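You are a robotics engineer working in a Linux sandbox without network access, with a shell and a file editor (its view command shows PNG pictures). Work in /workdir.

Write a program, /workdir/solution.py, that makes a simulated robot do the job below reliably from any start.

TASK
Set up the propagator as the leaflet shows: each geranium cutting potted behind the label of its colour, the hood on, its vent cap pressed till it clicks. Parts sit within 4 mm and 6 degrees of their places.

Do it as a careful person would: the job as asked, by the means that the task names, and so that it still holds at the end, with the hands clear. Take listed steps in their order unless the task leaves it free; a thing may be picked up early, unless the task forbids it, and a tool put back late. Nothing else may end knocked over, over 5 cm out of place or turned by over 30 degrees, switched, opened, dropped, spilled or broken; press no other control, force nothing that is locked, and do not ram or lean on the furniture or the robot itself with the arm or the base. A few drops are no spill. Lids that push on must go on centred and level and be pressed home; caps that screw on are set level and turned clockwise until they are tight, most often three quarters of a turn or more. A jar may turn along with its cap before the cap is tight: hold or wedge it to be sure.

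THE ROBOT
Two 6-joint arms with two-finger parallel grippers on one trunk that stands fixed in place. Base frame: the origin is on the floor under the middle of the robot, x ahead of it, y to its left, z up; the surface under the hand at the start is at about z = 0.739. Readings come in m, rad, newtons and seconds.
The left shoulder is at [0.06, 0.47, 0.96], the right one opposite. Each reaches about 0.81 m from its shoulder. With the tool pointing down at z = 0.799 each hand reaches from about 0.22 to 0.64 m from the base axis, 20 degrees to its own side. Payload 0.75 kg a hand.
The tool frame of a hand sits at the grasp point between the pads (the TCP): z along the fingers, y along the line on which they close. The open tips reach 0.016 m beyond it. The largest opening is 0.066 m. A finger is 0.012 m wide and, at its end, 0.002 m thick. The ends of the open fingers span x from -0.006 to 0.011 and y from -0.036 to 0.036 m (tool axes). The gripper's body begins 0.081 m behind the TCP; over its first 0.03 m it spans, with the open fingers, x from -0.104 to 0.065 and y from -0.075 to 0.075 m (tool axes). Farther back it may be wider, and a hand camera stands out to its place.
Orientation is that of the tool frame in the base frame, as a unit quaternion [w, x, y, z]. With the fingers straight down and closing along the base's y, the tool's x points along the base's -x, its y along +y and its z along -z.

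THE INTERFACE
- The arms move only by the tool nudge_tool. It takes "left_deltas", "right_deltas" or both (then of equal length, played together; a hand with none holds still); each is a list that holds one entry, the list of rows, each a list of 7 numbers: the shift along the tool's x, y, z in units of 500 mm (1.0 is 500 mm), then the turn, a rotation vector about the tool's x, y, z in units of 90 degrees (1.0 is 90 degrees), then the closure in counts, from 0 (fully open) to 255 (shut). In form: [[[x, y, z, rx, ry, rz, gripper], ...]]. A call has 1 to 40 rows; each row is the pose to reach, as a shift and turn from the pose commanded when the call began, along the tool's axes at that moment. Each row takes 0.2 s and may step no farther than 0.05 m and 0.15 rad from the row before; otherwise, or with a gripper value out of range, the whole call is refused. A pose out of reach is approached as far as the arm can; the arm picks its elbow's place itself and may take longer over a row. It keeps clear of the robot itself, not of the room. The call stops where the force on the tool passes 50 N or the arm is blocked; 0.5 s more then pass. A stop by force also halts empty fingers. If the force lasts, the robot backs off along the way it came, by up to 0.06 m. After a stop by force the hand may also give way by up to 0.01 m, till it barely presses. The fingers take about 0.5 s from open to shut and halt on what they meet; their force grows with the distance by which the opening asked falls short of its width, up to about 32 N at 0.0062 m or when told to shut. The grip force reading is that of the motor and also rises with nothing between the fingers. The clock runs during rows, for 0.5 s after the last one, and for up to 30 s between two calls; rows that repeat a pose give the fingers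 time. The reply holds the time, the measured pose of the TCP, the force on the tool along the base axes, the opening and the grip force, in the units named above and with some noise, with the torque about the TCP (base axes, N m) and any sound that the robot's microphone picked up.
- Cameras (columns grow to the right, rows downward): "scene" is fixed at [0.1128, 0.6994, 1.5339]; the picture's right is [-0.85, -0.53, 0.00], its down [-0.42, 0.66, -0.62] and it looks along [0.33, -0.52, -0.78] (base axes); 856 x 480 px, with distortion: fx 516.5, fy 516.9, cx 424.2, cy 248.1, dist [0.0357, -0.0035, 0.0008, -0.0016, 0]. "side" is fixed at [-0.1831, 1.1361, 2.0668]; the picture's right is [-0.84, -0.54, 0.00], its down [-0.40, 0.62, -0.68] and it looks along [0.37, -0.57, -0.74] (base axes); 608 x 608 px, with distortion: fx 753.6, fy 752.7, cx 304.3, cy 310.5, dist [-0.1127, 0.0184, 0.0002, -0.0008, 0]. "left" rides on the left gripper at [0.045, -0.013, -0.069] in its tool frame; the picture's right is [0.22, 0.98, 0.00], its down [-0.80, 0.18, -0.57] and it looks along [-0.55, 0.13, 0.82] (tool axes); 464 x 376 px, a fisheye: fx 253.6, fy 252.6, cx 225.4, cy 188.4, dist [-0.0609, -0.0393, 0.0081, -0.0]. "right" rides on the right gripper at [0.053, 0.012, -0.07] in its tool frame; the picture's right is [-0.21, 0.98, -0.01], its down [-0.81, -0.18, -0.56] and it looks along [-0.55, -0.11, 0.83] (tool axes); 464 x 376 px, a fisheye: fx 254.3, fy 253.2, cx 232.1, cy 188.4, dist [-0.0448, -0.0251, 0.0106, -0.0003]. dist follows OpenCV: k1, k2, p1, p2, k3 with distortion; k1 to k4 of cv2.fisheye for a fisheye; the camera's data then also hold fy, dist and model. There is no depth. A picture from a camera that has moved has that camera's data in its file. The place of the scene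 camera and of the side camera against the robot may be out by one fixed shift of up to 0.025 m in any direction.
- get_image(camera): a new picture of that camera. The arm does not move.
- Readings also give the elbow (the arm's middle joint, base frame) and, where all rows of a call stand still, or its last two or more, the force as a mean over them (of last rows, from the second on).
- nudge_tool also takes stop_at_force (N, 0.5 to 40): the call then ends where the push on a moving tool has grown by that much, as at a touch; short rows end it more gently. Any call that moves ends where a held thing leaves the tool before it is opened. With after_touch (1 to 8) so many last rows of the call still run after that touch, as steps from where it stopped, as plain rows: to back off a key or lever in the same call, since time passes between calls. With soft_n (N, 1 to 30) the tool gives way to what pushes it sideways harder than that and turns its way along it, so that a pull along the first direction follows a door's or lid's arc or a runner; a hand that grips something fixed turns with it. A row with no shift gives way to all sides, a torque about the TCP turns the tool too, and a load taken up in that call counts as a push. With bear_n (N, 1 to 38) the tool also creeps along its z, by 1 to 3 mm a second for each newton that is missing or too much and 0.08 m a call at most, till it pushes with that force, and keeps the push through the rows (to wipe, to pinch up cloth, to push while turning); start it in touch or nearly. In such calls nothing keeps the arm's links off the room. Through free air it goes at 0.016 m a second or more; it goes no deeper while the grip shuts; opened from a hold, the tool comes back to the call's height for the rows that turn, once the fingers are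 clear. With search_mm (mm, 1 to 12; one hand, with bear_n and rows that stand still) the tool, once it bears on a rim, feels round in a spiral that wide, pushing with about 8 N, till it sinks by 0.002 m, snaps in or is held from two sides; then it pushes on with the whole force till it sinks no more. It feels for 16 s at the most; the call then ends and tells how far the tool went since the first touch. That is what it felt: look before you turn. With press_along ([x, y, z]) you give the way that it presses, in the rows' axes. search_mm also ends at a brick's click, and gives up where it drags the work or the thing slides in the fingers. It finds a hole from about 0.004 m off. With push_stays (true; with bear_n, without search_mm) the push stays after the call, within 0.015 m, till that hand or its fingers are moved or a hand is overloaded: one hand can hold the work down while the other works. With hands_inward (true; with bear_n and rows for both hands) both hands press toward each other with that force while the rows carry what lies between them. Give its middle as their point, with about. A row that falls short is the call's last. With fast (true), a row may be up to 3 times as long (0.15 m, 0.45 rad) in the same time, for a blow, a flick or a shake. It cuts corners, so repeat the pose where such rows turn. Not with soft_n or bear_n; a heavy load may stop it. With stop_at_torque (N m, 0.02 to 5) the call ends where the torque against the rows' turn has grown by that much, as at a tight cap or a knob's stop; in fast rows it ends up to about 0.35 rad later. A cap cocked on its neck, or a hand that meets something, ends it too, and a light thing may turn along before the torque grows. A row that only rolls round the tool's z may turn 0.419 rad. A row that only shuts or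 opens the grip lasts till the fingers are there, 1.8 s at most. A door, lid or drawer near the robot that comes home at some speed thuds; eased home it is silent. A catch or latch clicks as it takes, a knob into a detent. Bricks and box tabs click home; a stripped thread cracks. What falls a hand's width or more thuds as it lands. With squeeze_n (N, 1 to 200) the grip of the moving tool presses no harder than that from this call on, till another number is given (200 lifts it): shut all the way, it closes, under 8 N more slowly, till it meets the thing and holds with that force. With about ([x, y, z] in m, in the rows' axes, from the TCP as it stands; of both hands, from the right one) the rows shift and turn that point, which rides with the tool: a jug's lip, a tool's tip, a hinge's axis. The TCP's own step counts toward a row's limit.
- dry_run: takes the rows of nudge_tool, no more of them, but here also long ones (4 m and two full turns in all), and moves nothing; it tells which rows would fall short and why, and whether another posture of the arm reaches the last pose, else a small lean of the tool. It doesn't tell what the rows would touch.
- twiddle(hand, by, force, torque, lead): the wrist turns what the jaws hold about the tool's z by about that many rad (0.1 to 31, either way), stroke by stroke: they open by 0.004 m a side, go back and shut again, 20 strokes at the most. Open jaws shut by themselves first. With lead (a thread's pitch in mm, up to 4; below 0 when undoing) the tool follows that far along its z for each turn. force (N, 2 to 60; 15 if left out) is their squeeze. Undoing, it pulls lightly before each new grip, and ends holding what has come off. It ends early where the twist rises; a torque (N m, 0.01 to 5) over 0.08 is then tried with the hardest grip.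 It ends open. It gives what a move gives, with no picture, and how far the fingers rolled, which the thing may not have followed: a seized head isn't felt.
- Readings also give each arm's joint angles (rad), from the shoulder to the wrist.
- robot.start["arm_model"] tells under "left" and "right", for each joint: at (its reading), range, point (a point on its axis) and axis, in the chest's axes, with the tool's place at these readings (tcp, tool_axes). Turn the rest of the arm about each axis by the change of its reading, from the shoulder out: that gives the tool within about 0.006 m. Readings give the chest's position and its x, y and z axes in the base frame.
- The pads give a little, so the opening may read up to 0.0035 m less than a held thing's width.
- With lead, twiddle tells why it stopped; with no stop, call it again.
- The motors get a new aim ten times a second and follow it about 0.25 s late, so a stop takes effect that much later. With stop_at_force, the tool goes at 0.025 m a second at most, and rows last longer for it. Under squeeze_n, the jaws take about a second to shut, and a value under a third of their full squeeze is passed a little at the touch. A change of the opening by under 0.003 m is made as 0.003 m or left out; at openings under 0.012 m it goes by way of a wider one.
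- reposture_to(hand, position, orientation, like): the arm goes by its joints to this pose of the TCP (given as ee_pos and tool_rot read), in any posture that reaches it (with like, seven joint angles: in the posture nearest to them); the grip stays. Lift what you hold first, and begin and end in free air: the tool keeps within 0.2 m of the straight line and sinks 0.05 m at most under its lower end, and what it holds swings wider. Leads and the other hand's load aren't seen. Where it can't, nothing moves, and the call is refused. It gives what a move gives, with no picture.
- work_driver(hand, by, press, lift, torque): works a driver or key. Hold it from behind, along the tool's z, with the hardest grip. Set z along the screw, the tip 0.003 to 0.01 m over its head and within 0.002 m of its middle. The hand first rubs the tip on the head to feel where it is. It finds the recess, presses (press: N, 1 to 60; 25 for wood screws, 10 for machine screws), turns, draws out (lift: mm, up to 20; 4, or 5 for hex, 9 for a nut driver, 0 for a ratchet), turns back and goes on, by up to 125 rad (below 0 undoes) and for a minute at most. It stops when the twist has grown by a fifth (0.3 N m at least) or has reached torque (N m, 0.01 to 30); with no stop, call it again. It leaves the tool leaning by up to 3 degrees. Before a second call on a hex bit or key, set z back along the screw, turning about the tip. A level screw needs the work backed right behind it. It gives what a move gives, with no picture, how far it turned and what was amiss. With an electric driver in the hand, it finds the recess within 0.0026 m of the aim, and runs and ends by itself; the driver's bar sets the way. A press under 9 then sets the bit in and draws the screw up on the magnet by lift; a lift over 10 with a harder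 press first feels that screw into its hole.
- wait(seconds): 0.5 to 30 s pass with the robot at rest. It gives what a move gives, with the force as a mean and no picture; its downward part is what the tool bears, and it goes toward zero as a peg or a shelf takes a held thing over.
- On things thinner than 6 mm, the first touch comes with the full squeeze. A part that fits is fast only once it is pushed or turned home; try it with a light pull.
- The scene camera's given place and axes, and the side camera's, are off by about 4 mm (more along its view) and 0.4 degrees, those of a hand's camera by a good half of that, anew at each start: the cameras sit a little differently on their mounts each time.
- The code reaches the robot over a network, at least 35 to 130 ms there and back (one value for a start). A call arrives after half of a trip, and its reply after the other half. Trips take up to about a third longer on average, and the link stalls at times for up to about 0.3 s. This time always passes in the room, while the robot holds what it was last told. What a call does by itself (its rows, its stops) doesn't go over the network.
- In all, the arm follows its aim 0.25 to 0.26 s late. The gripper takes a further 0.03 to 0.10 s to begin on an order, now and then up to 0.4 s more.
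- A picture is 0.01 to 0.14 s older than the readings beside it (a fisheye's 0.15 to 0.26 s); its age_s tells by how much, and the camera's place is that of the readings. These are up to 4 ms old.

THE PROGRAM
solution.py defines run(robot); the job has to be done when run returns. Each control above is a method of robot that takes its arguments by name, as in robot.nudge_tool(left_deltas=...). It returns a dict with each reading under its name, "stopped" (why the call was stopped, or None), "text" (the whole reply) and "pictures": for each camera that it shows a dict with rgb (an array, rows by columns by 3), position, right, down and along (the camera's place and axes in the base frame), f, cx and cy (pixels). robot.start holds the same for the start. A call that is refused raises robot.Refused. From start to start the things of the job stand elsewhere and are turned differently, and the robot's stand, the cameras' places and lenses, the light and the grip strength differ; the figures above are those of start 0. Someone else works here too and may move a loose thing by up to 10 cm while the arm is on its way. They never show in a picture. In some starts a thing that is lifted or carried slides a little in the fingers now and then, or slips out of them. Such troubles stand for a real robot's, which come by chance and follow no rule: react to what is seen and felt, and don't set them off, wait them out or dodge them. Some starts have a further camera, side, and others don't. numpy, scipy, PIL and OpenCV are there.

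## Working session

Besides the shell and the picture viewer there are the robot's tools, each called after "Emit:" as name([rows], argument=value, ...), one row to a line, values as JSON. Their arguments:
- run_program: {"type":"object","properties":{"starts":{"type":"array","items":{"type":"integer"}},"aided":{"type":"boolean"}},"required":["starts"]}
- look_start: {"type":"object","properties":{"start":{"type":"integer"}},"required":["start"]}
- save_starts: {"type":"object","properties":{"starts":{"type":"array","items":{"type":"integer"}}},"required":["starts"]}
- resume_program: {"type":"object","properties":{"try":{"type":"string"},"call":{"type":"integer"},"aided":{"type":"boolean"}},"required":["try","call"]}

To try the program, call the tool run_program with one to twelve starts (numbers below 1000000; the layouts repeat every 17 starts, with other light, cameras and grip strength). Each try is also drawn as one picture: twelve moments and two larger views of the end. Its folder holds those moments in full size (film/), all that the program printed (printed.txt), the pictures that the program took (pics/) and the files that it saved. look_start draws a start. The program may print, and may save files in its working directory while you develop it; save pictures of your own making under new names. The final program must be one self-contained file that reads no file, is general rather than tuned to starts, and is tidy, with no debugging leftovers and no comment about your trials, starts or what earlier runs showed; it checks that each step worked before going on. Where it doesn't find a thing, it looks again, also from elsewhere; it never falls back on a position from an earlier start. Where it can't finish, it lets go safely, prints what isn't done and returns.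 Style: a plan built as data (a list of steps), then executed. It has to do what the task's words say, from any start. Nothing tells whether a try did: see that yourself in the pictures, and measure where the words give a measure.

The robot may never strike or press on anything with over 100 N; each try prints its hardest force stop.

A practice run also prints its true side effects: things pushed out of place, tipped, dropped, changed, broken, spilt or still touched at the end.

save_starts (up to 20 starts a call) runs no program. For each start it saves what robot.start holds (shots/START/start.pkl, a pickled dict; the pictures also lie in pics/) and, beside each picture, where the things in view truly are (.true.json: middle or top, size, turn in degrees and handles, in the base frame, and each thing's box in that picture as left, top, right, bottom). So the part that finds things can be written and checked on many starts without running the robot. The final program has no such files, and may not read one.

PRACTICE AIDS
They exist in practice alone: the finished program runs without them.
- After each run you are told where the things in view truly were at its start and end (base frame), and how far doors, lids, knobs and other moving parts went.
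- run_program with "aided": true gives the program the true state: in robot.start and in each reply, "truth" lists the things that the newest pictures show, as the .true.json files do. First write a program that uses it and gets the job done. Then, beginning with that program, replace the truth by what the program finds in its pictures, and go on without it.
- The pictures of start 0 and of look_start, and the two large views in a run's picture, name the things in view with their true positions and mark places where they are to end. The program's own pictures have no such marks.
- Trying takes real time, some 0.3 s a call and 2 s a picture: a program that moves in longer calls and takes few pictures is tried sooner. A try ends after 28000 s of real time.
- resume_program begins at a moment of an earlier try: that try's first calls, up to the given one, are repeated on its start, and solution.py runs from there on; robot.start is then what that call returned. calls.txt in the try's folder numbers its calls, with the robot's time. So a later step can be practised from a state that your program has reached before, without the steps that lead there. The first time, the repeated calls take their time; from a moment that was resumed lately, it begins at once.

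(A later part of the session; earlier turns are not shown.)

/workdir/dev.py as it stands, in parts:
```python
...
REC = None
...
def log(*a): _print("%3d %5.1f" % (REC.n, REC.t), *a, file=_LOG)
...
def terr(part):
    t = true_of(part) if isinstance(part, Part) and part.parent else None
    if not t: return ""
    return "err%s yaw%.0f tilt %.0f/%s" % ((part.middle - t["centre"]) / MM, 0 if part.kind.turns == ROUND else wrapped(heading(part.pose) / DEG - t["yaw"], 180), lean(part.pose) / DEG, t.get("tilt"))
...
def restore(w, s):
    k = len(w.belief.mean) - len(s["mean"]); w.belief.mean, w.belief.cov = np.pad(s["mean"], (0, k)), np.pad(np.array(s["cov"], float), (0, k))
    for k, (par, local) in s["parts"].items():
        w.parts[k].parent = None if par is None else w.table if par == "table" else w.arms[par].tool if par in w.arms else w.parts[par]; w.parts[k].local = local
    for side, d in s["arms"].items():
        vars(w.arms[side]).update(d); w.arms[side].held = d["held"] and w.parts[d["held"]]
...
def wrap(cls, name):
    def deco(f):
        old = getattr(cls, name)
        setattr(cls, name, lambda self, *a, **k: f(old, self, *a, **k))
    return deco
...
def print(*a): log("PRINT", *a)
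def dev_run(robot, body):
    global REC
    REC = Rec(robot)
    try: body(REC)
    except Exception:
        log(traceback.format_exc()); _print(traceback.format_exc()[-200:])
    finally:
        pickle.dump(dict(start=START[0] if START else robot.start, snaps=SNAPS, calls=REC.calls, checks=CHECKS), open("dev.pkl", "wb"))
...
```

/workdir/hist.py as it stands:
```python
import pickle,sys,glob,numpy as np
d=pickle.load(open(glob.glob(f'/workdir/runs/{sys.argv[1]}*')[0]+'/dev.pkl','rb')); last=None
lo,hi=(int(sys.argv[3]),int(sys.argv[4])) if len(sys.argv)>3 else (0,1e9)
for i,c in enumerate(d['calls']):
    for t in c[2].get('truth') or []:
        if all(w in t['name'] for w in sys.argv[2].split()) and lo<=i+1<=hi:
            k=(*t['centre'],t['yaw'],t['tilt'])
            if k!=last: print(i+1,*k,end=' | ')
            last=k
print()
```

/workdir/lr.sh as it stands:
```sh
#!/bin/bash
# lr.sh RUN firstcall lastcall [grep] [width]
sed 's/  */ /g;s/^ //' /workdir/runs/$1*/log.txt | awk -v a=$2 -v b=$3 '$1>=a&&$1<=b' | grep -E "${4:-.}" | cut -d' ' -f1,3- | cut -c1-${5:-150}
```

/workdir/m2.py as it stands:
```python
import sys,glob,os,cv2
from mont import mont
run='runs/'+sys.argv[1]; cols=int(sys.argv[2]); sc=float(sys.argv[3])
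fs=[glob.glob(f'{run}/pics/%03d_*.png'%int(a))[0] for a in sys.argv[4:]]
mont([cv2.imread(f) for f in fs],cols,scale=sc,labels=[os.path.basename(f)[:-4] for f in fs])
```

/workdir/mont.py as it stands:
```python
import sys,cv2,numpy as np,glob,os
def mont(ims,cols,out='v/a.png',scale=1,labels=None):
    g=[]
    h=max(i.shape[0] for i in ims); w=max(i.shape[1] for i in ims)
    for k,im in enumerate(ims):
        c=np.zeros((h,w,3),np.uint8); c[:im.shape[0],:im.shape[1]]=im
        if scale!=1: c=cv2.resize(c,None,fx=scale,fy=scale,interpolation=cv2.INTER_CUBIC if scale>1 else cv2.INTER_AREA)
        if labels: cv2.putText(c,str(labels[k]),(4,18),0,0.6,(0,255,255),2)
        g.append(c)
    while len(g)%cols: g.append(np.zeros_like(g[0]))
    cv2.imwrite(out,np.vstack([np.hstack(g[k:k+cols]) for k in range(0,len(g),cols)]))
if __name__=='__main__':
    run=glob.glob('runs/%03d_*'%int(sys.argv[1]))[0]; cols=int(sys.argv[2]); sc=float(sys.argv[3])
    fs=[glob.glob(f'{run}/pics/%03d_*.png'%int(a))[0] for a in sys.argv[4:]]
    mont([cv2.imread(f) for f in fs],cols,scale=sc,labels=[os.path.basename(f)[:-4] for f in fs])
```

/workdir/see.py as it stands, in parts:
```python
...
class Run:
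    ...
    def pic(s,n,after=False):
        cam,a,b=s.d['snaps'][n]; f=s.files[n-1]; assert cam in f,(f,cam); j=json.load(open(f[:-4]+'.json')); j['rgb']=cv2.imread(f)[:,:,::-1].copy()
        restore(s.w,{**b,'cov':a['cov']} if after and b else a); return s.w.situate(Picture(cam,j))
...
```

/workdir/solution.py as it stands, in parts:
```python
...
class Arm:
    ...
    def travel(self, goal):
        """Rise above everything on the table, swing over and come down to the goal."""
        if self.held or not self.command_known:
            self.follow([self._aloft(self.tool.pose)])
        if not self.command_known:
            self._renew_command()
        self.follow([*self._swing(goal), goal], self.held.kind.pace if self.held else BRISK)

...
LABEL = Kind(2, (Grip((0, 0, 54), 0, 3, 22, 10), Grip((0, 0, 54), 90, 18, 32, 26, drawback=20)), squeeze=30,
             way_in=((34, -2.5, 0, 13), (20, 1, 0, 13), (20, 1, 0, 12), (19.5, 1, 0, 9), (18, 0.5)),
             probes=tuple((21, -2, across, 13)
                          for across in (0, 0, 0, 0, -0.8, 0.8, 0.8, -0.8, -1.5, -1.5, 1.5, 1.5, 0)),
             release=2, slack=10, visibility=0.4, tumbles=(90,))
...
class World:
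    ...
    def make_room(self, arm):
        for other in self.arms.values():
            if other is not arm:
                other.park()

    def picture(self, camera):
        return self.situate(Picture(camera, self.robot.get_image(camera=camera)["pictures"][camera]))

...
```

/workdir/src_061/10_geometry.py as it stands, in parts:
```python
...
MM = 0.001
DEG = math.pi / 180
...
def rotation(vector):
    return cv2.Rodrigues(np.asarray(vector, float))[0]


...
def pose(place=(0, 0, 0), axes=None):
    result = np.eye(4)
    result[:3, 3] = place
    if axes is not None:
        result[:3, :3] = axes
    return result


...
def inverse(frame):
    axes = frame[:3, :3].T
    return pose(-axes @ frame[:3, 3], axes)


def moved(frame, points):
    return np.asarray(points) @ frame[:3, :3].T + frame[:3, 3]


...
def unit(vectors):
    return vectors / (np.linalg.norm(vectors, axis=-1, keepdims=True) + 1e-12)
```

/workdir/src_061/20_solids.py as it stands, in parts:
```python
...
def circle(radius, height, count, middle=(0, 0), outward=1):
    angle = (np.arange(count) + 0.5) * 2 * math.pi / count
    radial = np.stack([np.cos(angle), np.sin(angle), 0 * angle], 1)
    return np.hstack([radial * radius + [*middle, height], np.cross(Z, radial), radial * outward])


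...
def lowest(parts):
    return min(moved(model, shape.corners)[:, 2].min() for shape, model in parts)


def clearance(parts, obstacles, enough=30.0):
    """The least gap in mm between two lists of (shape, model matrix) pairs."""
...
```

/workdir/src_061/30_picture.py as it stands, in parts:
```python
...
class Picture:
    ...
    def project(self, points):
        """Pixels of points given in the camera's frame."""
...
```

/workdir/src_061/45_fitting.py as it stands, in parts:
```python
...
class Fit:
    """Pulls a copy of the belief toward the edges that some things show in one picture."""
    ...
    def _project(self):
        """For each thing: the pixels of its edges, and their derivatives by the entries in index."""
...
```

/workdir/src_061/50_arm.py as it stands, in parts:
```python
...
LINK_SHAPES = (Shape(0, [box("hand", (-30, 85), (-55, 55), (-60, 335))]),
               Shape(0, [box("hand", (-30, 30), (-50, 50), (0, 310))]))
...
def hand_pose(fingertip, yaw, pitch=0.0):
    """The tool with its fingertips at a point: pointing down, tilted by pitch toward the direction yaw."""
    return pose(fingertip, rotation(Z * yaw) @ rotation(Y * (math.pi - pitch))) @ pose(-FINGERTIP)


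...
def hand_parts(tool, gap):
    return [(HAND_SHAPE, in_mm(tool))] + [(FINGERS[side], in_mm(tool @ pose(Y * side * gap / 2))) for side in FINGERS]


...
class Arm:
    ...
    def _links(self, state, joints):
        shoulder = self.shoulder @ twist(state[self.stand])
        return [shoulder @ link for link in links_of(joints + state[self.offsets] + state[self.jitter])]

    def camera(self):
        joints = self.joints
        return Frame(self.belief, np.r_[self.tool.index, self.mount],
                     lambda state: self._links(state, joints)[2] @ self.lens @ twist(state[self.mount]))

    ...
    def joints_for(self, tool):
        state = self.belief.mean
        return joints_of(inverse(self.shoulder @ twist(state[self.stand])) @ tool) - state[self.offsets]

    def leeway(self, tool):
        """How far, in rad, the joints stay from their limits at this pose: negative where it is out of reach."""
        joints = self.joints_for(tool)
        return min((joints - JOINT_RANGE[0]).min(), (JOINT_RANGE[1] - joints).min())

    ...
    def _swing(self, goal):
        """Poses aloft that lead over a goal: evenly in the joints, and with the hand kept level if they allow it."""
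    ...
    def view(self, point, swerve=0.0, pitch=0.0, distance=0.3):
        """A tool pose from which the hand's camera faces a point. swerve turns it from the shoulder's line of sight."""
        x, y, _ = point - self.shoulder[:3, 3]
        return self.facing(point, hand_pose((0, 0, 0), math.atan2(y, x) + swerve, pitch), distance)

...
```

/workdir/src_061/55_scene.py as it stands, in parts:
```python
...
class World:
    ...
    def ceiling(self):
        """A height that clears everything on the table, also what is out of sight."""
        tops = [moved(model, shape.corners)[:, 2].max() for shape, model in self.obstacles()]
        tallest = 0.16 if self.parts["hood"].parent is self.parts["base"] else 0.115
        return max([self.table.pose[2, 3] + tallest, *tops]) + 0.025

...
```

```bash
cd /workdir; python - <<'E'
L=[l.split() for l in open('runs/063_start252/calls.txt') if l.strip()]
o=''
for a,b in zip(L,L[1:]):
    n=int(b[0])
    if 352<=n<=608: o+= f'\n#{n} ' if b[3]=='get_image' else f'{float(b[1])-float(a[1]):.1f} '
print(o)
E
sh lr.sh 064_start252 298 336 "move|INSERT|SWIV|label" 130; python hist.py 064_start252 "white plant label" 298 336
```

```text
#352 2.7 4.8 1.8 4.3 
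#357 4.7 
#359 2.9 
#361 4.2 2.8 3.3 3.0 3.0 3.0 3.2 3.0 2.8 3.0 3.0 3.2 3.0 3.4 4.0 4.0 4.4 1.6 4.3 
#381 4.7 
#383 3.1 
#385 4.2 1.6 1.6 2.4 3.4 1.6 1.4 1.0 2.3 1.6 
#396 2.3 
#398 3.4 
#400 4.9 0.7 
#403 1.1 2.0 
#406 1.7 
#408 1.8 1.4 7.2 2.9 
#413 2.6 4.2 4.6 3.4 
#418 5.1 3.2 
#421 4.2 
#423 3.5 2.9 2.1 2.3 2.0 2.4 3.0 3.2 4.0 1.8 4.6 3.4 
#436 5.2 3.9 
#439 4.6 
#441 2.7 
#443 2.6 
#445 2.7 1.8 2.2 1.8 2.4 1.6 2.2 2.2 2.8 2.2 2.6 2.4 2.1 2.7 2.4 2.0 4.6 1.0 1.6 2.0 4.7 3.9 
#468 5.1 3.8 
#471 4.4 
#473 2.8 
#475 2.6 2.0 2.4 2.0 2.0 1.8 2.8 2.0 1.8 2.2 2.4 2.8 2.9 2.9 2.8 1.8 4.6 1.3 1.4 2.0 4.6 3.7 
#498 5.1 3.6 
#501 4.4 
#503 2.5 
#505 3.6 1.7 2.8 2.2 4.8 1.4 1.6 1.8 1.8 4.6 3.6 
#517 5.1 3.8 
#520 4.8 
#522 3.2 1.8 2.2 2.2 4.4 1.4 1.8 2.2 4.6 3.6 
#533 5.1 3.8 
#536 4.7 1.0 
#539 2.4 
#541 4.2 2.0 3.0 2.6 3.8 1.6 2.0 1.3 2.4 1.6 
#552 2.7 
#554 3.6 
#556 2.5 
#558 5.0 0.8 
#561 
#562 4.8 1.4 
#565 2.9 
#567 2.9 
#569 4.4 
#571 3.5 1.8 
#574 2.1 
#576 1.7 1.4 2.2 2.8 
#581 3.0 2.5 3.2 
#585 3.7 
#587 3.4 
#589 4.3 2.0 2.2 2.0 3.8 1.4 1.4 1.0 2.4 1.2 
#600 3.9 
#602 3.4 
#604 2.5 
#606 5.0 1.0 
298 move l [510.9 113.8 90.3] miss [ 1.8 -0.5 1.5 -0. 0.2 0.1] F [ 2.6 -0.6 3. ]
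299 look#82 l white label n1 0.48 err[ 6.6 -1.7 2.6] yaw-0 tilt 13/13
300 move l [509.7 114.7 76.5] miss [ 4.4 -2.1 6.7 -1. -0.1 0.6] F [ 6.2 -1.3 11.2]
301 move l [507.4 116.1 75.8] miss [ 5.7 -3.1 7.6 -1.2 -0.4 0.5] F [ 3. -1.1 9.3]
302 move l [505.8 117.3 75.2] miss [ 5. -3.3 8.6 -1.2 -0.5 0.4] F [11.4 -5.3 5.9]
303 move l [505.9 117.8 74.9] miss [ 4.4 -3.6 8.7 -1. -0.5 0.4] F [-0.7 0.7 6.8]
304 move l [506.2 118. 74.7] miss [ 4.3 -3.3 9. -0.9 -0.7 0. ] F [-0.6 1.6 7.4]
305 move l [505.8 118. 74.8] miss [ 5.3 -2.6 8.6 -1. -0.7 0.3] F [-3.4 1. 9.8]
306 move l [506.1 117.5 75. ] miss [ 4.6 -2.1 8.3 -0.9 -0.5 0.2] F [ 3.4 0.9 10.8]
307 move l [506.8 117. 75.3] miss [ 5.1 -1.7 7.9 -0.9 -0.6 0.3] F [ 6.7 -0.4 11.3]
308 move l [505.5 116.8 75.6] miss [ 4.9 -1.5 7.8 -0.9 -0.7 0.2] F [ 0.8 -0.2 6.7]
309 move l [504.8 116.6 75.7] miss [ 4.7 -1.6 7.6 -0.9 -0.5 0.4] F [ 0.4 1.8 11.6]
310 move l [504.9 116.6 75.7] miss [ 4.4 -1.2 7.6 -0.7 -0.3 0.4] F [1.5 0.8 8.6]
311 move l [507.2 116.1 75.8] miss [ 4.4 -1.9 7.5 -0.8 -0.4 0.5] F [-2.4 1.5 10.3]
312 move l [507.7 116.3 75.6] miss [ 5. -1.5 7.8 -0.8 -0.6 0.4] F [-1.1 1.3 10.1]
313 move l [506.5 118.3 73.8] miss [ 5.8 -2.7 10.3 -1.3 -0.7 0.3] F [-1.2 0.4 11.2]
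314 move l [505.5 118.4 71.3] miss [ 5.9 -2.8 12.1 -1.6 -0.5 0.6] F [ 6.2 -1. 14.5]
315 move l [505.1 116.6 70.4] miss [ 5.9 -2.9 12.2 -1.4 -0.7 0.6] F [-6.2 4.6 10.6]
316 move l [504.4 109.3 68. ] miss [ 6.4 -3.4 14.4 -1.5 -1. 0.4] F [-8.8 6.8 8.5]
316 INSERT white label False [-0.3 0.8 28. ]
317 move l [510. 104.8 118.4] miss [ 1.4 -0.4 1.4 -0.2 0.2 0.2] F [-1.6 0.8 -4.1]
319 move l [423.6 134.5 145. ] miss [ 0.7 -2.3 2.3 0. 0.1 0.1] F [ 7.3 -6.2 -1.3]
320 look#83 l white label n1 0.96 err[ 6.6 -0.8 2.5] yaw-0 tilt 25/24
320 SWIVEL white label 0
322 move l [510.1 105. 118.4] miss [-0.8 0.6 -4.8 -0. -0.1 -0.1] F [-11.2 6.9 -0.1]
323 look#84 l white label n1 0.54 err[ 6.4 -0.8 3.5] yaw-0 tilt 0/1
324 move l [509. 91.1 87.6] miss [ 0.6 -0.4 0.6 -0.2 0.3 -0.2] F [ 1.6 -1.6 3.6]
325 look#85 l white label n1 0.78 err[ 6.4 -0.7 2.9] yaw-0 tilt 12/13
326 move l [509.1 90.8 74.5] miss [ 0.2 0. 3.7 -0.2 0.2 -0.1] F [-8.8 7.2 5.2]
327 move l [509.2 90.6 74.5] miss [ 0.7 -0.2 4.3 -0.3 -0.1 -0.1] F [ 5.4 -2. 8.7]
328 move l [508.7 90.9 74.5] miss [ 0.3 -0. 0.1 -0. 0. -0. ] F [0.1 0.1 2.7]
329 move l [508.6 87.3 71.5] miss [1.4 2.3 2. 0.2 0. 0.2] F [-12.3 11.7 3.5]
330 move l [508.2 86.1 70.8] miss [ 2.7 2.1 3.9 0.3 -0.1 0.3] F [ 13.8 -10.6 -0.5]
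331 move l [507.4 88.1 69.8] miss [ 2.6 0.5 2.9 0.2 -0.3 0.3] F [14.5 -9.2 -1.3]
332 move l [507.7 96.5 68.3] miss [ 2. -0. 3.1 -0.4 -0. -0.1] F [13.3 -8.3 -2.1]
333 move l [508.2 97.8 60.1] miss [ 0.7 -0.6 -0.1 -0.2 0.1 -0.2] F [ 2. -0.8 3.4]
334 move l [509.3 98.2 52.1] miss [ 0.7 -0.8 2. -0.4 0. -0.1] F [ 3.5 -1.5 8.2]
334 INSERT white label True [ 0.5 -0.2 1.5]
336 move l [512. 112.5 128.6] miss [ 0. 0. 1.7 -0.4 0.1 -0.1] F [-1.2 0.8 -3.9]
298 0.506 0.114 0.817 -95.0 13 | 300 0.507 0.113 0.809 -94.0 13 | 301 0.506 0.113 0.809 -95.0 13 | 302 0.504 0.114 0.809 -95.0 13 | 303 0.504 0.115 0.809 -95.0 13 | 304 0.504 0.116 0.809 -95.0 12 | 305 0.504 0.116 0.809 -95.0 13 | 307 0.505 0.116 0.809 -95.0 13 | 308 0.504 0.116 0.809 -95.0 13 | 309 0.503 0.116 0.809 -95.0 13 | 310 0.502 0.116 0.809 -95.0 13 | 311 0.505 0.115 0.809 -95.0 13 | 312 0.506 0.116 0.809 -95.0 13 | 313 0.505 0.116 0.809 -95.0 13 | 314 0.504 0.116 0.809 -95.0 12 | 315 0.504 0.115 0.808 -95.0 9 | 316 0.505 0.11 0.807 -95.0 0 | 317 0.505 0.108 0.846 -95.0 0 | 318 0.426 0.135 0.874 -95.0 24 | 319 0.424 0.136 0.875 -95.0 24 | 321 0.502 0.111 0.84 -95.0 1 | 322 0.503 0.11 0.839 -95.0 1 | 324 0.503 0.098 0.815 -95.0 13 | 326 0.502 0.098 0.805 -95.0 13 | 327 0.503 0.097 0.805 -95.0 13 | 328 0.502 0.097 0.801 -95.0 13 | 329 0.503 0.096 0.8 -95.0 13 | 330 0.504 0.095 0.801 -95.0 12 | 331 0.504 0.095 0.799 -95.0 9 | 332 0.503 0.1 0.797 -95.0 1 | 333 0.503 0.101 0.786 -95.0 1 | 334 0.503 0.101 0.78 -95.0 1 | 335 0.503 0.101 0.78 -95.0 0 | 
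```

```bash
cd /workdir && tail -1 runs/063_start252/calls.txt; grep -c get_image runs/063_start252/calls.txt; grep get_image runs/063_start252/calls.txt | awk '{printf $1" "}'; echo; echo; ls runs/063_start252/pics | grep png | sort -n | sed 's/_.*//' | tr '\n' ' '; echo; ls -la --time-style=full-iso runs/063_start252 runs/063_start252/pics/460* | cut -c24-
```

```text
677 1384.9 s nudge_tool
178
1 2 9 10 12 14 16 18 20 23 25 27 29 31 33 35 38 40 49 52 61 71 83 85 87 89 94 97 106 108 110 112 117 120 129 131 133 135 140 144 153 156 158 160 165 169 178 181 184 186 191 194 200 204 207 209 214 217 225 227 230 232 237 240 248 252 255 257 262 265 273 275 278 280 285 288 296 300 303 305 310 316 319 321 336 338 340 342 345 347 352 357 359 361 381 383 385 396 398 400 403 406 408 413 418 421 423 436 439 441 443 445 468 471 473 475 498 501 503 505 517 520 522 533 536 539 541 552 554 556 558 561 562 565 567 569 571 574 576 581 585 587 589 600 602 604 606 609 610 613 615 617 620 621 623 625 627 630 631 633 635 637 640 641 643 645 647 650 651 654 656 660 663 664 666 668 670 675 

000 000 000 000 001 002 011 012 015 017 020 022 025 029 031 034 036 039 041 044 047 050 061 065 076 089 103 106 108 110 116 119 130 132 134 136 142 146 156 158 160 162 168 172 182 185 188 190 195 200 210 213 217 219 224 228 234 238 242 244 249 252 261 263 266 268 274 277 285 290 293 295 300 304 312 314 317 319 325 328 336 341 344 346 351 358 361 363 379 381 383 385 388 390 396 401 403 405 427 429 431 443 445 447 450 453 455 460 466 469 471 485 488 490 492 494 518 521 523 526 550 553 555 557 569 573 575 586 589 592 594 606 608 610 612 615 616 619 621 623 625 628 630 635 639 641 643 655 657 659 661 664 665 668 670 672 675 676 678 680 682 685 686 688 690 692 695 696 698 700 702 705 706 709 711 715 718 719 721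 723 725 730 
t    279 1970-01-01 00:00:00.000000000 +0000 runs/063_start252/pics/460_left.json
t 215425 1970-01-01 00:00:00.000000000 +0000 runs/063_start252/pics/460_left.png



ent    4096 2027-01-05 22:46:34.738610062 +0000 .
ent    4096 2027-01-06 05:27:12.599759222 +0000 ..
ent   15427 1970-01-01 00:00:00.000000000 +0000 calls.txt
ent    4096 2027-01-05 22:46:34.674610059 +0000 film
ent 1303649 1970-01-01 00:00:00.000000000 +0000 film.png
ent   16384 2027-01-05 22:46:06.286865248 +0000 pics
ent     754 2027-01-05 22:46:09.138608838 +0000 printed.txt
ent  107501 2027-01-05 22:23:59.595503957 +0000 solution.py
```

```bash
cd /workdir && cp solution_061.py solution.py && python m2.py 063_start252 4 0.75 594 606 608 612 628 630 635 639 641 643 655 657
```

```text
(no output)
```

View /workdir/v/a.png

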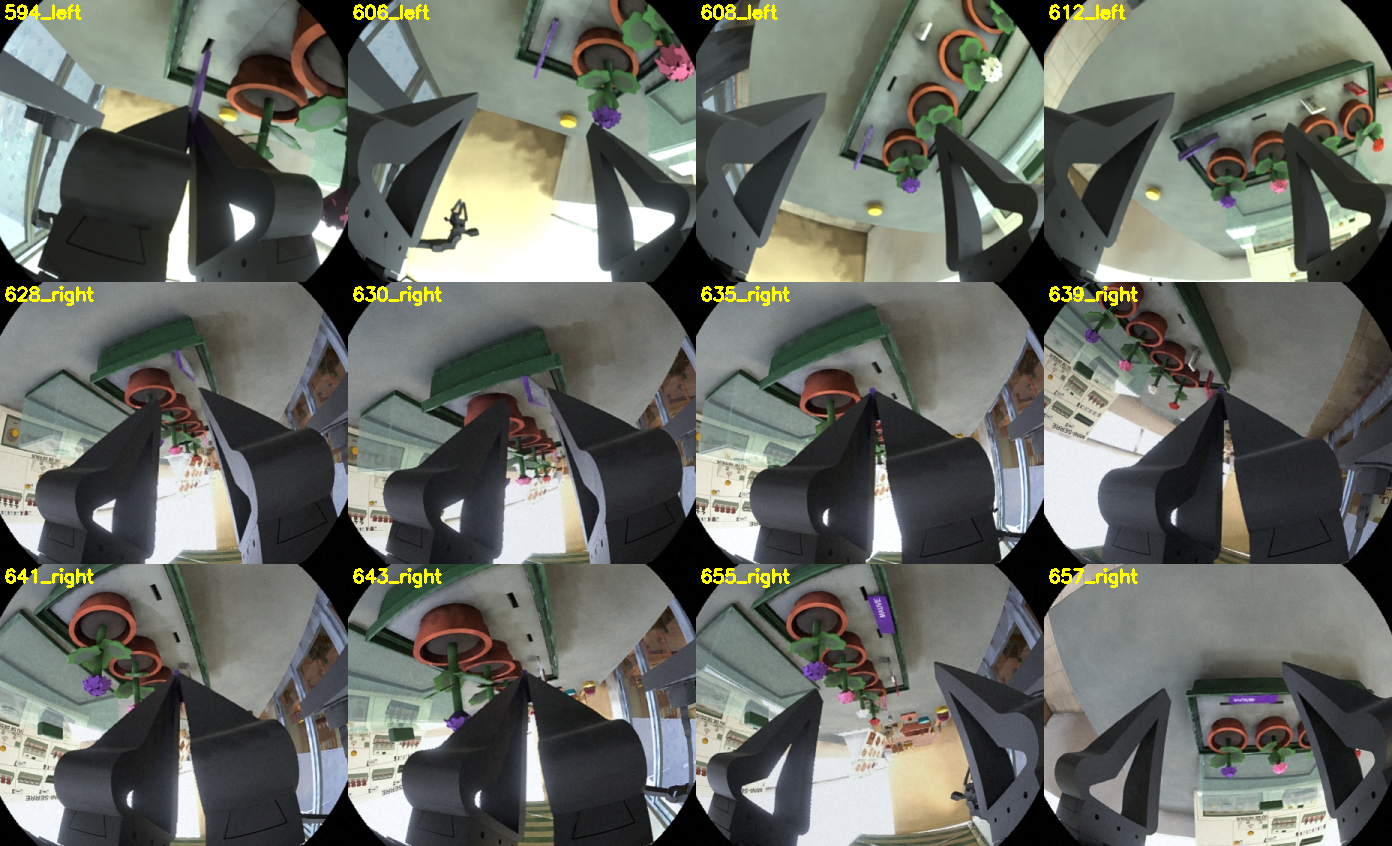

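```bash
cd /workdir
sed -n '/^CHECKS, START/,$p' dev.py; cat ex13.py; cat see.py | head -30; sed -n 1,25p off.py
```

```text
CHECKS, START = {}, []
def checkpoint(w, name):
    CHECKS[name] = snapshot(w); log("=== CHECKPOINT", name)
def resumed(run, name):
    d = pickle.load(open(f"/workdir/runs/{run}/dev.pkl", "rb")); REC.start = d["start"]; START.append(d["start"])
    w = World(REC); restore(w, d["checks"][name]); return w
XS = dict(zip(LEAFLET_ORDER, 68 * (np.arange(4) - 1.5)))
STATES = [("055_start228", "seat white label"), ("048_start210", "seat red label"), ("048_start205", "seat purple label"), ("055_start222", "seat white label")]
WAYS, OUT = dict(N=0), []
@wrap(Arm, "follow")
def _(old, a, path, speed=STEADY, **k):
    old(a, path, speed, **k)
    if k and OUT:
        seat = OUT[0]; rel = inverse(seat.pose(a.world)) @ a.held.pose; c = moved(rel, a.held.foot()); c = c[c[:, 2].argsort()[:2]].mean(0) / MM / a.world.size
        OUT.append("%.0f,%.1f,%.0f" % (abs(c[0]) - 8.9 if lean(rel) > .1 else rel[0, 3] / MM, rel[1, 3] / MM, c[2]))
LABEL_LIFTS = (0, 0)
T = lambda n: [t for t in REC.truth if t["name"] == n][0]
def body(robot):
    def off(s):
        d = pickle.load(open(f"/workdir/runs/{s[0]}/dev.pkl", "rb"))
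        return abs(abs(d["checks"][s[1]]["arms"]["left"]["joints"]) - abs(np.delete(robot.r.start["left_joint angles"], 2))).sum()
    RUN, STEP = min(STATES, key=off)
    w = resumed(RUN, STEP); w.tabletop = np.array([[0, 0, 1]])
    for a in w.arms.values(): a._read(robot.r.start)
    k = Worker(w); plan = make_plan(w); names = list(map(str, plan)); part, seat = plan[names.index(STEP)].arguments
    while not k.hold: k.take(part, choose_hold(w, part, part.pose, seat))
    arm = k.hold.arm; above = lambda h, f: arm.tool_for(raised(seat.pose(w), h * MM) @ f); obstacles = w.obstacles(part, seat.parent)
    f = min(part.turns(), key=lambda f: (awkwardness(arm, above(2, f), 0.01, obstacles), -arm.leeway(above(2, f))))
    arm.travel(above(62, f)); res = {}
    for i in range(12):
        for name, way in WAYS.items():
            k.sight_label(f); arm.follow([above(62, f)]); k.watch(3, seat.parent); OUT[:] = [seat]
            ok = k.insert(f, i); log('TRY', int(ok), *OUT[1:]); res[name] = res.get(name, "") + "01"[ok]
            arm.follow([raised(arm.tool.pose, 0.03), above(62, f)])
    _print(RUN, res)
def run(robot): dev_run(robot, body)
from off import *
_s=open('/workdir/dev.py').read(); exec(_s[_s.index('def six('):_s.index('SNAPS = {}')])
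class Run:
    def __init__(s,run):
        s.dir=sorted(glob.glob(f'/workdir/runs/{run}*'),key=len)[0]; s.d=pickle.load(open(s.dir+'/dev.pkl','rb')); s.start=s.d['start']; s.w=World(s)
        s.files=sorted((f for f in glob.glob(s.dir+'/pics/*.png') if not os.path.basename(f).startswith('000')),key=lambda f:int(os.path.basename(f).split('_')[0]))
        s.truths=[c[2].get('truth') for c in s.d['calls'] if c[0]=='get_image']
    def pic(s,n,after=False):
        cam,a,b=s.d['snaps'][n]; f=s.files[n-1]; assert cam in f,(f,cam); j=json.load(open(f[:-4]+'.json')); j['rgb']=cv2.imread(f)[:,:,::-1].copy()
        restore(s.w,{**b,'cov':a['cov']} if after and b else a); return s.w.situate(Picture(cam,j))
if __name__=='__main__':
    r=Run(sys.argv[1]); ims=[]
    for a in sys.argv[4:]:
        raw=a.endswith('r'); p=r.pic(int(a.rstrip('r')),True); f=Fit(r.w,p,[] if raw else r.w.known())
        for e,px,_ in f._project(): fo,c=e.locate(px,2); e.weight=e.share*(c>0)*(np.linalg.norm(fo-px,axis=1)<1.2)
        ims.append(draw(f,float(sys.argv[3])))
    mont(ims,int(sys.argv[2]),labels=sys.argv[4:])
import pickle,json,sys,glob,time,os
os.environ.setdefault('OMP_NUM_THREADS','1'); os.environ.setdefault('OPENBLAS_NUM_THREADS','1')
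for f in sorted(glob.glob('/workdir/src/*.py')): exec(compile(open(f).read(),f,'exec'))
from mont import mont
np.set_printoptions(precision=3,suppress=True,linewidth=200)
def footT(t):
    T=turn(Z*t['yaw']*DEG); T[:3,3]=[*t['centre'][:2],t['foot_top_z'][0]]; return T
def draw(fit,z=2,found=False):
    im=cv2.resize(fit.picture.rgb[:,:,::-1],None,fx=z,fy=z,interpolation=cv2.INTER_CUBIC)
    im=(255*(im/255.)**0.8).astype(np.uint8)
    for e,px,_ in fit._project():
        w=getattr(e,'weight',e.share)/e.share
        for p,ww in zip(px,w): cv2.circle(im,tuple(int(round(v)) for v in ((p+.5)*z-.5)*8),9,(0,255,0) if ww>0.25 else (0,0,255),-1,cv2.LINE_AA,3)
    return im
```

```bash
cd /workdir && cat > t60.py <<'E'
from see import *
r=Run('064_start252'); w=r.w; restore(w,r.d['snaps'][84][1])
for hs,os_ in (('left','right'),('right','left')):
  arm,other=w.arms[hs],w.arms[os_]; part=w.parts['white label']; loc=inverse(w.arms['left'].tool.pose)@part.model
  for x,roll,pitch,dist in ((.28,60,45,.22),(.28,45,45,.22),(.28,60,60,.2),(.32,50,30,.22)):
    way=-arm.outward
    spot=np.array([x,0,w.ceiling()+0.045]); yaw=math.atan2(*(spot-arm.shoulder[:3,3])[1::-1])
    tool=pose(spot,rotation(Z*yaw)@rotation(X*way*roll*DEG))@hand_pose((0,0,0),0,pitch*DEG)
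    mid=moved(tool@loc,part.shape.middle)
    v=other.view(mid,way*40*DEG,(55-roll)*DEG,dist)
    def parts(a,t,gap):
        *links,tl=a._links(w.belief.mean,a.joints_for(t)); return [*zip(LINK_SHAPES,map(in_mm,links)),*hand_parts(tl,gap)]
    park=hand_pose(other.shoulder[:3,3]+[.25,.2*other.outward,.04],30*DEG*other.outward)
    keep=other.joints; other.joints=other.joints_for(park); h=other.held; other.held=None; path=[*other._swing(v),v]; other.joints=keep; other.held=h
    cl=[clearance(parts(other,t,.066),parts(arm,tool,.002)+[(part.shape,tool@loc)],200) for t in path]
    print(hs,x,roll,pitch,'leeway %.2f %.2f'%(arm.leeway(tool),other.leeway(v)),'q',arm.joints_for(tool),'low %.0f'%((lowest(hand_parts(tool,0))-w.ceiling())/MM),'clear %.0f'%min(cl),'facing %.2f'%abs(unit(mid-(v@other.lens)[:3,3])@tool[:3,1]),v[:3,3])
E
python t60.py
```

```text
left 0.28 60 45 leeway 0.79 0.39 q [-0.774  0.416  1.912 -1.649  1.002  1.043] low 2 clear 41 facing 0.98 [ 0.196 -0.008  1.027]
left 0.28 45 45 leeway 0.59 0.76 q [-0.834  0.326  1.924 -1.503  0.794  1.048] low 22 clear 39 facing 0.98 [ 0.175 -0.018  1.004]
left 0.28 60 60 leeway 0.72 0.44 q [-0.842  0.367  2.11  -2.132  0.92   1.431] low -11 clear 36 facing 0.98 [ 0.21  -0.01   1.012]
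left 0.32 50 30 leeway 0.71 0.60 q [-0.734  0.499  1.585 -1.162  1.086  0.671] low 30 clear 38 facing 0.96 [ 0.22  -0.006  1.012]
right 0.28 60 45 leeway 0.79 0.44 q [ 0.792  0.423  1.904  1.602  1.002 -1.14 ] low 2 clear 50 facing 1.00 [0.201 0.038 1.035]
right 0.28 45 45 leeway 0.60 0.79 q [ 0.851  0.334  1.916  1.455  0.795 -1.145] low 22 clear 50 facing 1.00 [0.178 0.049 1.008]
right 0.28 60 60 leeway 0.72 0.49 q [ 0.859  0.373  2.102  2.086  0.919 -1.529] low -11 clear 47 facing 1.00 [0.213 0.038 1.019]
right 0.32 50 30 leeway 0.70 0.65 q [ 0.752  0.507  1.575  1.114  1.089 -0.766] low 30 clear 49 facing 0.98 [0.221 0.037 1.018]
```

```bash
cd /workdir && cat > ex15.py <<'E'
@wrap(Worker, "deliver")
def _(old, k):
    w, arm = k.world, k.hold.arm; part = arm.held
    if part.kind is LABEL:
        other, = (a for a in w.arms.values() if a is not arm); w.make_room(arm)
        for x, roll, pitch, dist in ((.28, 60, 45, .22), (.30, 45, 30, .22)):
            way = -arm.outward; spot = np.array([x, 0, w.ceiling() + 0.055]); yaw = math.atan2(*(spot - arm.shoulder[:3, 3])[1::-1])
            arm.travel(pose(spot, rotation(Z * yaw) @ rotation(X * way * roll * DEG)) @ hand_pose((0, 0, 0), 0, pitch * DEG))
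            other.travel(other.view(part.middle, way * 40 * DEG, (55 - roll) * DEG, dist))
            p = w.picture(other.side); log("SHOWN", part.name, REC.pics, roll, terr(part)); other.park()
    old(k)
_plan = make_plan
def make_plan(w): return _plan(w)[:14]
def run(robot): dev_run(robot, _run)
E
cat src/*.py dev.py ex15.py > solution.py; python -c "import solution"
```

```text
(no output)
```

Emit:
run_program(starts=[228,210,258,259,260,261], aided=true)

```text
start 228: the program ran to its end; ended at 992 s after 507 calls; force stops 0; side effects: none; picture: runs/065_start228/film.png
truly, at the start (base frame, m): propagator base middle [0.525, 0.184, 0.766], turned -98.0 degrees; pot grid middle [0.37, 0.246, 0.748], turned -95.0 degrees; clay pot middle [0.394, 0.457, 0.769], turned -109.0 degrees; red geranium cutting middle [0.437, -0.033, 0.792], turned -91.0 degrees; red plant label middle [0.623, 0.457, 0.778], turned 99.0 degrees; clay pot middle [0.413, 0.548, 0.769], turned -86.0 degrees; white geranium cutting middle [0.317, -0.089, 0.792], turned -104.0 degrees; white plant label middle [0.652, 0.425, 0.778], turned 103.0 degrees; clay pot middle [0.475, 0.412, 0.769], turned -104.0 degrees; pink geranium cutting middle [0.335, 0.0, 0.792], turned 158.0 degrees; pink plant label middle [0.645, 0.566, 0.778], turned 103.0 degrees; clay pot middle [0.5, 0.526, 0.769], turned -83.0 degrees; purple geranium cutting middle [0.486, -0.103, 0.792], turned -68.0 degrees; purple plant label middle [0.623, 0.508, 0.778], turned 97.0 degrees; clear hood middle [0.676, 0.164, 0.799], turned -104.0 degrees; vent cap middle [0.519, -0.005, 0.752], turned -93.0 degrees
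truly, at the end (base frame, m): propagator base middle [0.518, 0.184, 0.766], turned -97.0 degrees; pot grid middle [0.519, 0.184, 0.774], turned -97.0 degrees; clay pot middle [0.518, 0.086, 0.776], turned 167.0 degrees; red geranium cutting middle [0.538, 0.281, 0.804], turned -101.0 degrees; red plant label middle [0.496, 0.285, 0.781], turned 83.0 degrees; clay pot middle [0.541, 0.279, 0.776], turned -171.0 degrees; white geranium cutting middle [0.534, 0.216, 0.804], turned -112.0 degrees; white plant label middle [0.489, 0.221, 0.781], turned 83.0 degrees; clay pot middle [0.534, 0.215, 0.776], turned -155.0 degrees; pink geranium cutting middle [0.527, 0.149, 0.804], turned 169.0 degrees; pink plant label middle [0.479, 0.156, 0.781], turned 83.0 degrees; clay pot middle [0.526, 0.151, 0.776], turned 33.0 degrees; purple geranium cutting middle [0.52, 0.087, 0.804], turned -11.0 degrees; purple plant label middle [0.472, 0.091, 0.781], turned 83.0 degrees; clear hood middle [0.676, 0.164, 0.799], turned -104.0 degrees; vent cap middle [0.519, -0.005, 0.752], turned -93.0 degrees

start 210: the program ran to its end; ended at 1006 s after 512 calls; force stops 0; side effects: none; picture: runs/065_start210/film.png
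truly, at the start (base frame, m): propagator base middle [0.47, 0.285, 0.759], turned -75.0 degrees; pot grid middle [0.337, 0.275, 0.74], turned 102.0 degrees; clay pot middle [0.337, 0.467, 0.762], turned -82.0 degrees; red geranium cutting middle [0.473, 0.032, 0.786], turned -52.0 degrees; red plant label middle [0.551, 0.568, 0.772], turned 81.0 degrees; clay pot middle [0.302, 0.648, 0.762], turned -80.0 degrees; white geranium cutting middle [0.367, 0.056, 0.786], turned -60.0 degrees; white plant label middle [0.495, 0.483, 0.772], turned -113.0 degrees; clay pot middle [0.423, 0.485, 0.762], turned -82.0 degrees; pink geranium cutting middle [0.378, -0.063, 0.786], turned -99.0 degrees; pink plant label middle [0.535, 0.524, 0.772], turned -98.0 degrees; clay pot middle [0.409, 0.609, 0.762], turned -103.0 degrees; purple geranium cutting middle [0.43, -0.025, 0.786], turned 119.0 degrees; purple plant label middle [0.55, 0.623, 0.772], turned -106.0 degrees; clear hood middle [0.651, 0.223, 0.793], turned -75.0 degrees; vent cap middle [0.566, 0.036, 0.745], turned -113.0 degrees
truly, at the end (base frame, m): propagator base middle [0.466, 0.289, 0.759], turned -76.0 degrees; pot grid middle [0.467, 0.288, 0.768], turned -76.0 degrees; clay pot middle [0.502, 0.194, 0.77], turned -83.0 degrees; red geranium cutting middle [0.455, 0.391, 0.798], turned 106.0 degrees; red plant label middle [0.406, 0.378, 0.775], turned -76.0 degrees; clay pot middle [0.453, 0.39, 0.77], turned -155.0 degrees; white geranium cutting middle [0.468, 0.325, 0.798], turned -58.0 degrees; white plant label middle [0.422, 0.313, 0.775], turned 104.0 degrees; clay pot middle [0.469, 0.324, 0.77], turned 21.0 degrees; pink geranium cutting middle [0.484, 0.261, 0.798], turned 5.0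 degrees; pink plant label middle [0.439, 0.248, 0.775], turned 104.0 degrees; clay pot middle [0.485, 0.259, 0.77], turned -146.0 degrees; purple geranium cutting middle [0.502, 0.192, 0.798], turned -150.0 degrees; purple plant label middle [0.456, 0.181, 0.775], turned 104.0 degrees; clear hood middle [0.651, 0.223, 0.793], turned -75.0 degrees; wooden cover middle [0.39, 0.771, 0.75], turned -136.0 degrees

start 258: the program ran to its end; ended at 950 s after 512 calls; force stops 0; side effects: none; picture: runs/065_start258/film.png
truly, at the start (base frame, m): propagator base middle [0.501, 0.128, 0.769], turned -86.0 degrees; pot grid middle [0.356, 0.111, 0.75], turned -91.0 degrees; clay pot middle [0.33, 0.309, 0.772], turned -77.0 degrees; red geranium cutting middle [0.485, -0.154, 0.795], turned -123.0 degrees; red plant label middle [0.605, 0.401, 0.782], turned -133.0 degrees; clay pot middle [0.325, 0.464, 0.772], turned -55.0 degrees; white geranium cutting middle [0.424, -0.177, 0.795], turned -61.0 degrees; white plant label middle [0.535, 0.327, 0.782], turned 51.0 degrees; clay pot middle [0.459, 0.365, 0.772], turned -165.0 degrees; pink geranium cutting middle [0.434, -0.094, 0.795], turned -73.0 degrees; pink plant label middle [0.556, 0.372, 0.782], turned -123.0 degrees; clay pot middle [0.43, 0.452, 0.772], turned -85.0 degrees; purple geranium cutting middle [0.344, -0.085, 0.795], turned -105.0 degrees; purple plant label middle [0.627, 0.437, 0.782], turned 62.0 degrees; clear hood middle [0.652, 0.111, 0.802], turned -86.0 degrees; vent cap middle [0.632, -0.142, 0.755], turned -84.0 degrees
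truly, at the end (base frame, m): propagator base middle [0.5, 0.132, 0.769], turned -87.0 degrees; pot grid middle [0.5, 0.132, 0.778], turned -87.0 degrees; clay pot middle [0.51, 0.165, 0.779], turned -132.0 degrees; red geranium cutting middle [0.506, 0.235, 0.807], turned 179.0 degrees; red plant label middle [0.459, 0.229, 0.784], turned 93.0 degrees; clay pot middle [0.513, 0.1, 0.779], turned -143.0 degrees; white geranium cutting middle [0.513, 0.165, 0.807], turned 141.0 degrees; white plant label middle [0.462, 0.163, 0.784], turned -87.0 degrees; clay pot middle [0.516, 0.034, 0.779], turned 124.0 degrees; pink geranium cutting middle [0.514, 0.099, 0.807], turned -137.0 degrees; pink plant label middle [0.466, 0.097, 0.784], turned 93.0 degrees; clay pot middle [0.506, 0.231, 0.779], turned -128.0 degrees; purple geranium cutting middle [0.517, 0.033, 0.807], turned -68.0 degrees; purple plant label middle [0.468, 0.031, 0.784], turned -87.0 degrees; clear hood middle [0.652, 0.111, 0.802], turned -86.0 degrees; vent cap middle [0.632, -0.142, 0.755], turned -84.0 degrees

start 259: the program ran to its end; ended at 956 s after 502 calls; force stops 0; side effects: none; picture: runs/065_start259/film.png
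truly, at the start (base frame, m): propagator base middle [0.498, 0.326, 0.77], turned -90.0 degrees; pot grid middle [0.343, 0.315, 0.751], turned -80.0 degrees; clay pot middle [0.319, 0.504, 0.773], turned -102.0 degrees; red geranium cutting middle [0.331, -0.015, 0.797], turned -77.0 degrees; red plant label middle [0.506, 0.606, 0.783], turned 116.0 degrees; clay pot middle [0.36, 0.658, 0.773], turned -126.0 degrees; white geranium cutting middle [0.311, 0.111, 0.797], turned -89.0 degrees; white plant label middle [0.476, 0.71, 0.783], turned -66.0 degrees; clay pot middle [0.389, 0.531, 0.773], turned -64.0 degrees; pink geranium cutting middle [0.501, -0.02, 0.797], turned -75.0 degrees; pink plant label middle [0.538, 0.594, 0.783], turned -59.0 degrees; clay pot middle [0.433, 0.6, 0.773], turned -79.0 degrees; purple geranium cutting middle [0.447, 0.103, 0.797], turned 85.0 degrees; purple plant label middle [0.511, 0.667, 0.783], turned 101.0 degrees; clear hood middle [0.643, 0.279, 0.804], turned -87.0 degrees; vent cap middle [0.623, 0.06, 0.756], turned -81.0 degrees
truly, at the end (base frame, m): propagator base middle [0.496, 0.325, 0.77], turned -90.0 degrees; pot grid middle [0.496, 0.324, 0.779], turned -90.0 degrees; clay pot middle [0.508, 0.291, 0.781], turned -72.0 degrees; red geranium cutting middle [0.506, 0.426, 0.809], turned -62.0 degrees; red plant label middle [0.46, 0.427, 0.786], turned 90.0 degrees; clay pot middle [0.508, 0.427, 0.781], turned 143.0 degrees; white geranium cutting middle [0.509, 0.36, 0.809], turned -117.0 degrees; white plant label middle [0.459, 0.358, 0.786], turned -90.0 degrees; clay pot middle [0.508, 0.359, 0.781], turned -17.0 degrees; pink geranium cutting middle [0.507, 0.291, 0.809], turned 20.0 degrees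; pink plant label middle [0.46, 0.29, 0.786], turned -90.0 degrees; clay pot middle [0.508, 0.223, 0.781], turned -137.0 degrees; purple geranium cutting middle [0.508, 0.223, 0.809], turned 62.0 degrees; purple plant label middle [0.459, 0.223, 0.786], turned -90.0 degrees; clear hood middle [0.643, 0.279, 0.804], turned -87.0 degrees; vent cap middle [0.623, 0.06, 0.756], turned -81.0 degrees

start 260: the program ran to its end; ended at 869 s after 469 calls; force stops 0; side effects: none; picture: runs/065_start260/film.png
truly, at the start (base frame, m): propagator base middle [0.487, 0.284, 0.768], turned -88.0 degrees; pot grid middle [0.322, 0.308, 0.75], turned -88.0 degrees; clay pot middle [0.279, 0.504, 0.771], turned -72.0 degrees; red geranium cutting middle [0.509, 0.084, 0.794], turned -85.0 degrees; red plant label middle [0.643, 0.616, 0.78], turned -86.0 degrees; clay pot middle [0.261, 0.619, 0.771], turned -59.0 degrees; white geranium cutting middle [0.295, 0.108, 0.794], turned -36.0 degrees; white plant label middle [0.637, 0.559, 0.78], turned -94.0 degrees; clay pot middle [0.438, 0.483, 0.771], turned -105.0 degrees; pink geranium cutting middle [0.333, -0.028, 0.794], turned -130.0 degrees; pink plant label middle [0.637, 0.521, 0.78], turned -81.0 degrees; clay pot middle [0.372, 0.581, 0.771], turned -121.0 degrees; purple geranium cutting middle [0.502, 0.006, 0.794], turned -120.0 degrees; purple plant label middle [0.643, 0.697, 0.78], turned -81.0 degrees; clear hood middle [0.641, 0.293, 0.801], turned -77.0 degrees; vent cap middle [0.58, 0.117, 0.755], turned 37.0 degrees
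truly, at the end (base frame, m): propagator base middle [0.487, 0.284, 0.768], turned -88.0 degrees; pot grid middle [0.486, 0.283, 0.776], turned -88.0 degrees; clay pot middle [0.499, 0.252, 0.778], turned -144.0 degrees; red geranium cutting middle [0.491, 0.381, 0.805], turned -93.0 degrees; red plant label middle [0.446, 0.378, 0.783], turned -88.0 degrees; clay pot middle [0.495, 0.382, 0.778], turned -43.0 degrees; white geranium cutting middle [0.495, 0.316, 0.805], turned -29.0 degrees; white plant label middle [0.45, 0.314, 0.783], turned 92.0 degrees; clay pot middle [0.497, 0.316, 0.778], turned 4.0 degrees; pink geranium cutting middle [0.501, 0.252, 0.805], turned -142.0 degrees; pink plant label middle [0.453, 0.25, 0.783], turned -88.0 degrees; clay pot middle [0.502, 0.187, 0.778], turned -179.0 degrees; purple geranium cutting middle [0.505, 0.188, 0.805], turned -25.0 degrees; purple plant label middle [0.456, 0.185, 0.783], turned 92.0 degrees; clear hood middle [0.641, 0.293, 0.801], turned -77.0 degrees; vent cap middle [0.58, 0.117, 0.755], turned 37.0 degrees

start 261: the program ran to its end; ended at 869 s after 465 calls; force stops 0; side effects: none; picture: runs/065_start261/film.png
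truly, at the start (base frame, m): propagator base middle [0.47, 0.285, 0.759], turned -75.0 degrees; pot grid middle [0.337, 0.275, 0.74], turned 102.0 degrees; clay pot middle [0.337, 0.467, 0.762], turned -82.0 degrees; red geranium cutting middle [0.473, 0.032, 0.786], turned -52.0 degrees; red plant label middle [0.551, 0.568, 0.772], turned 81.0 degrees; clay pot middle [0.302, 0.648, 0.762], turned -80.0 degrees; white geranium cutting middle [0.367, 0.056, 0.786], turned -60.0 degrees; white plant label middle [0.495, 0.483, 0.772], turned -113.0 degrees; clay pot middle [0.423, 0.485, 0.762], turned -82.0 degrees; pink geranium cutting middle [0.378, -0.063, 0.786], turned -99.0 degrees; pink plant label middle [0.535, 0.524, 0.772], turned -98.0 degrees; clay pot middle [0.409, 0.609, 0.762], turned -103.0 degrees; purple geranium cutting middle [0.43, -0.025, 0.786], turned 119.0 degrees; purple plant label middle [0.55, 0.623, 0.772], turned -106.0 degrees; clear hood middle [0.651, 0.223, 0.793], turned -75.0 degrees; vent cap middle [0.566, 0.036, 0.745], turned -113.0 degrees
truly, at the end (base frame, m): propagator base middle [0.468, 0.286, 0.759], turned -75.0 degrees; pot grid middle [0.469, 0.285, 0.768], turned -75.0 degrees; clay pot middle [0.488, 0.257, 0.77], turned -112.0 degrees; red geranium cutting middle [0.454, 0.39, 0.798], turned 149.0 degrees; red plant label middle [0.408, 0.374, 0.775], turned -75.0 degrees; clay pot middle [0.471, 0.321, 0.77], turned -150.0 degrees; white geranium cutting middle [0.471, 0.321, 0.798], turned -58.0 degrees; white plant label middle [0.424, 0.309, 0.775], turned 105.0 degrees; clay pot middle [0.454, 0.386, 0.77], turned -64.0 degrees; pink geranium cutting middle [0.488, 0.258, 0.798], turned 15.0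 degrees; pink plant label middle [0.442, 0.244, 0.775], turned 104.0 degrees; clay pot middle [0.505, 0.192, 0.77], turned -149.0 degrees; purple geranium cutting middle [0.506, 0.188, 0.798], turned -137.0 degrees; purple plant label middle [0.46, 0.178, 0.775], turned 105.0 degrees; clear hood middle [0.651, 0.223, 0.793], turned -75.0 degrees; vent cap middle [0.566, 0.036, 0.745], turned -113.0 degrees
```

```bash
cd /workdir && cp solution_061.py solution.py; python sm.py 065; grep -h SHOWN runs/065_start228/log.txt | sed 's/  */ /g'
```

```text
## 065_start210 295:ins-relax2 | 512:The propagator is set up.
## 065_start228 34:FIND white label 0.46+0.48 e205 | 251:seat white label: no hand can get at the white label | 261:FIND white label 0.93+0.83 e3 | 317:ins-whla | 507:The propagator is set up.
## 065_start258 160:relay-recu | 207:relay-whcu | 512:The propagator is set up.
## 065_start259 311:ins-pula | 502:The propagator is set up.
## 065_start260 469:The propagator is set up.
## 065_start261 465:The propagator is set up.
281 527.1 SHOWN white label 79 60 err[ 1.2 -4. 1.2] yaw0 tilt 63/63
288 541.4 SHOWN white label 80 45 err[ 0. -4.6 0.8] yaw0 tilt 46/46
366 715.2 SHOWN pink label 93 60 err[-0.1 -3.4 0.4] yaw-0 tilt 66/66
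373 729.4 SHOWN pink label 94 45 err[-0.8 -2.6 0.2] yaw-0 tilt 49/49
421 819.3 SHOWN red label 104 60 err[-0.3 -3. 1. ] yaw-1 tilt 67/67
428 833.5 SHOWN red label 105 45 err[ 0.9 -2.8 1.1] yaw0 tilt 49/49
474 923.4 SHOWN purple label 116 60 err[ 1.8 -4.6 2.1] yaw0 tilt 63/62
481 937.9 SHOWN purple label 117 45 err[ 1.1 -4.9 1.5] yaw0 tilt 46/46
```

```bash
cd /workdir && cat > t61.py <<'E'
from see import *
import re
ims=[];labs=[]
for d in sorted(glob.glob('runs/065_*')):
    r=Run(d[5:]); L=re.findall(r'SHOWN (\w+ label) (\d+) (\d+)',open(d+'/log.txt').read())
    for name,n,roll in sorted(L):
        p=r.pic(int(n)); part=r.w.parts[name]; f=Fit(r.w,p,[part])
        c=p.project(moved(inverse(p.camera.pose),part.middle)).astype(int)
        im=cv2.resize(p.rgb[:,:,::-1],None,fx=2,fy=2,interpolation=cv2.INTER_CUBIC)
        for e,px,_ in f._project():
            for q in px[::2]: cv2.circle(im,tuple(int(round(v)) for v in ((q+.5)*2-.5)*8),7,(0,255,0),-1,cv2.LINE_AA,3)
        ims.append(im[2*c[1]-80:2*c[1]+80,2*c[0]-80:2*c[0]+80]); labs.append(d[-3:]+' '+roll)
mont(ims,8,labels=labs)
E
python t61.py
```

```text
(no output)
```

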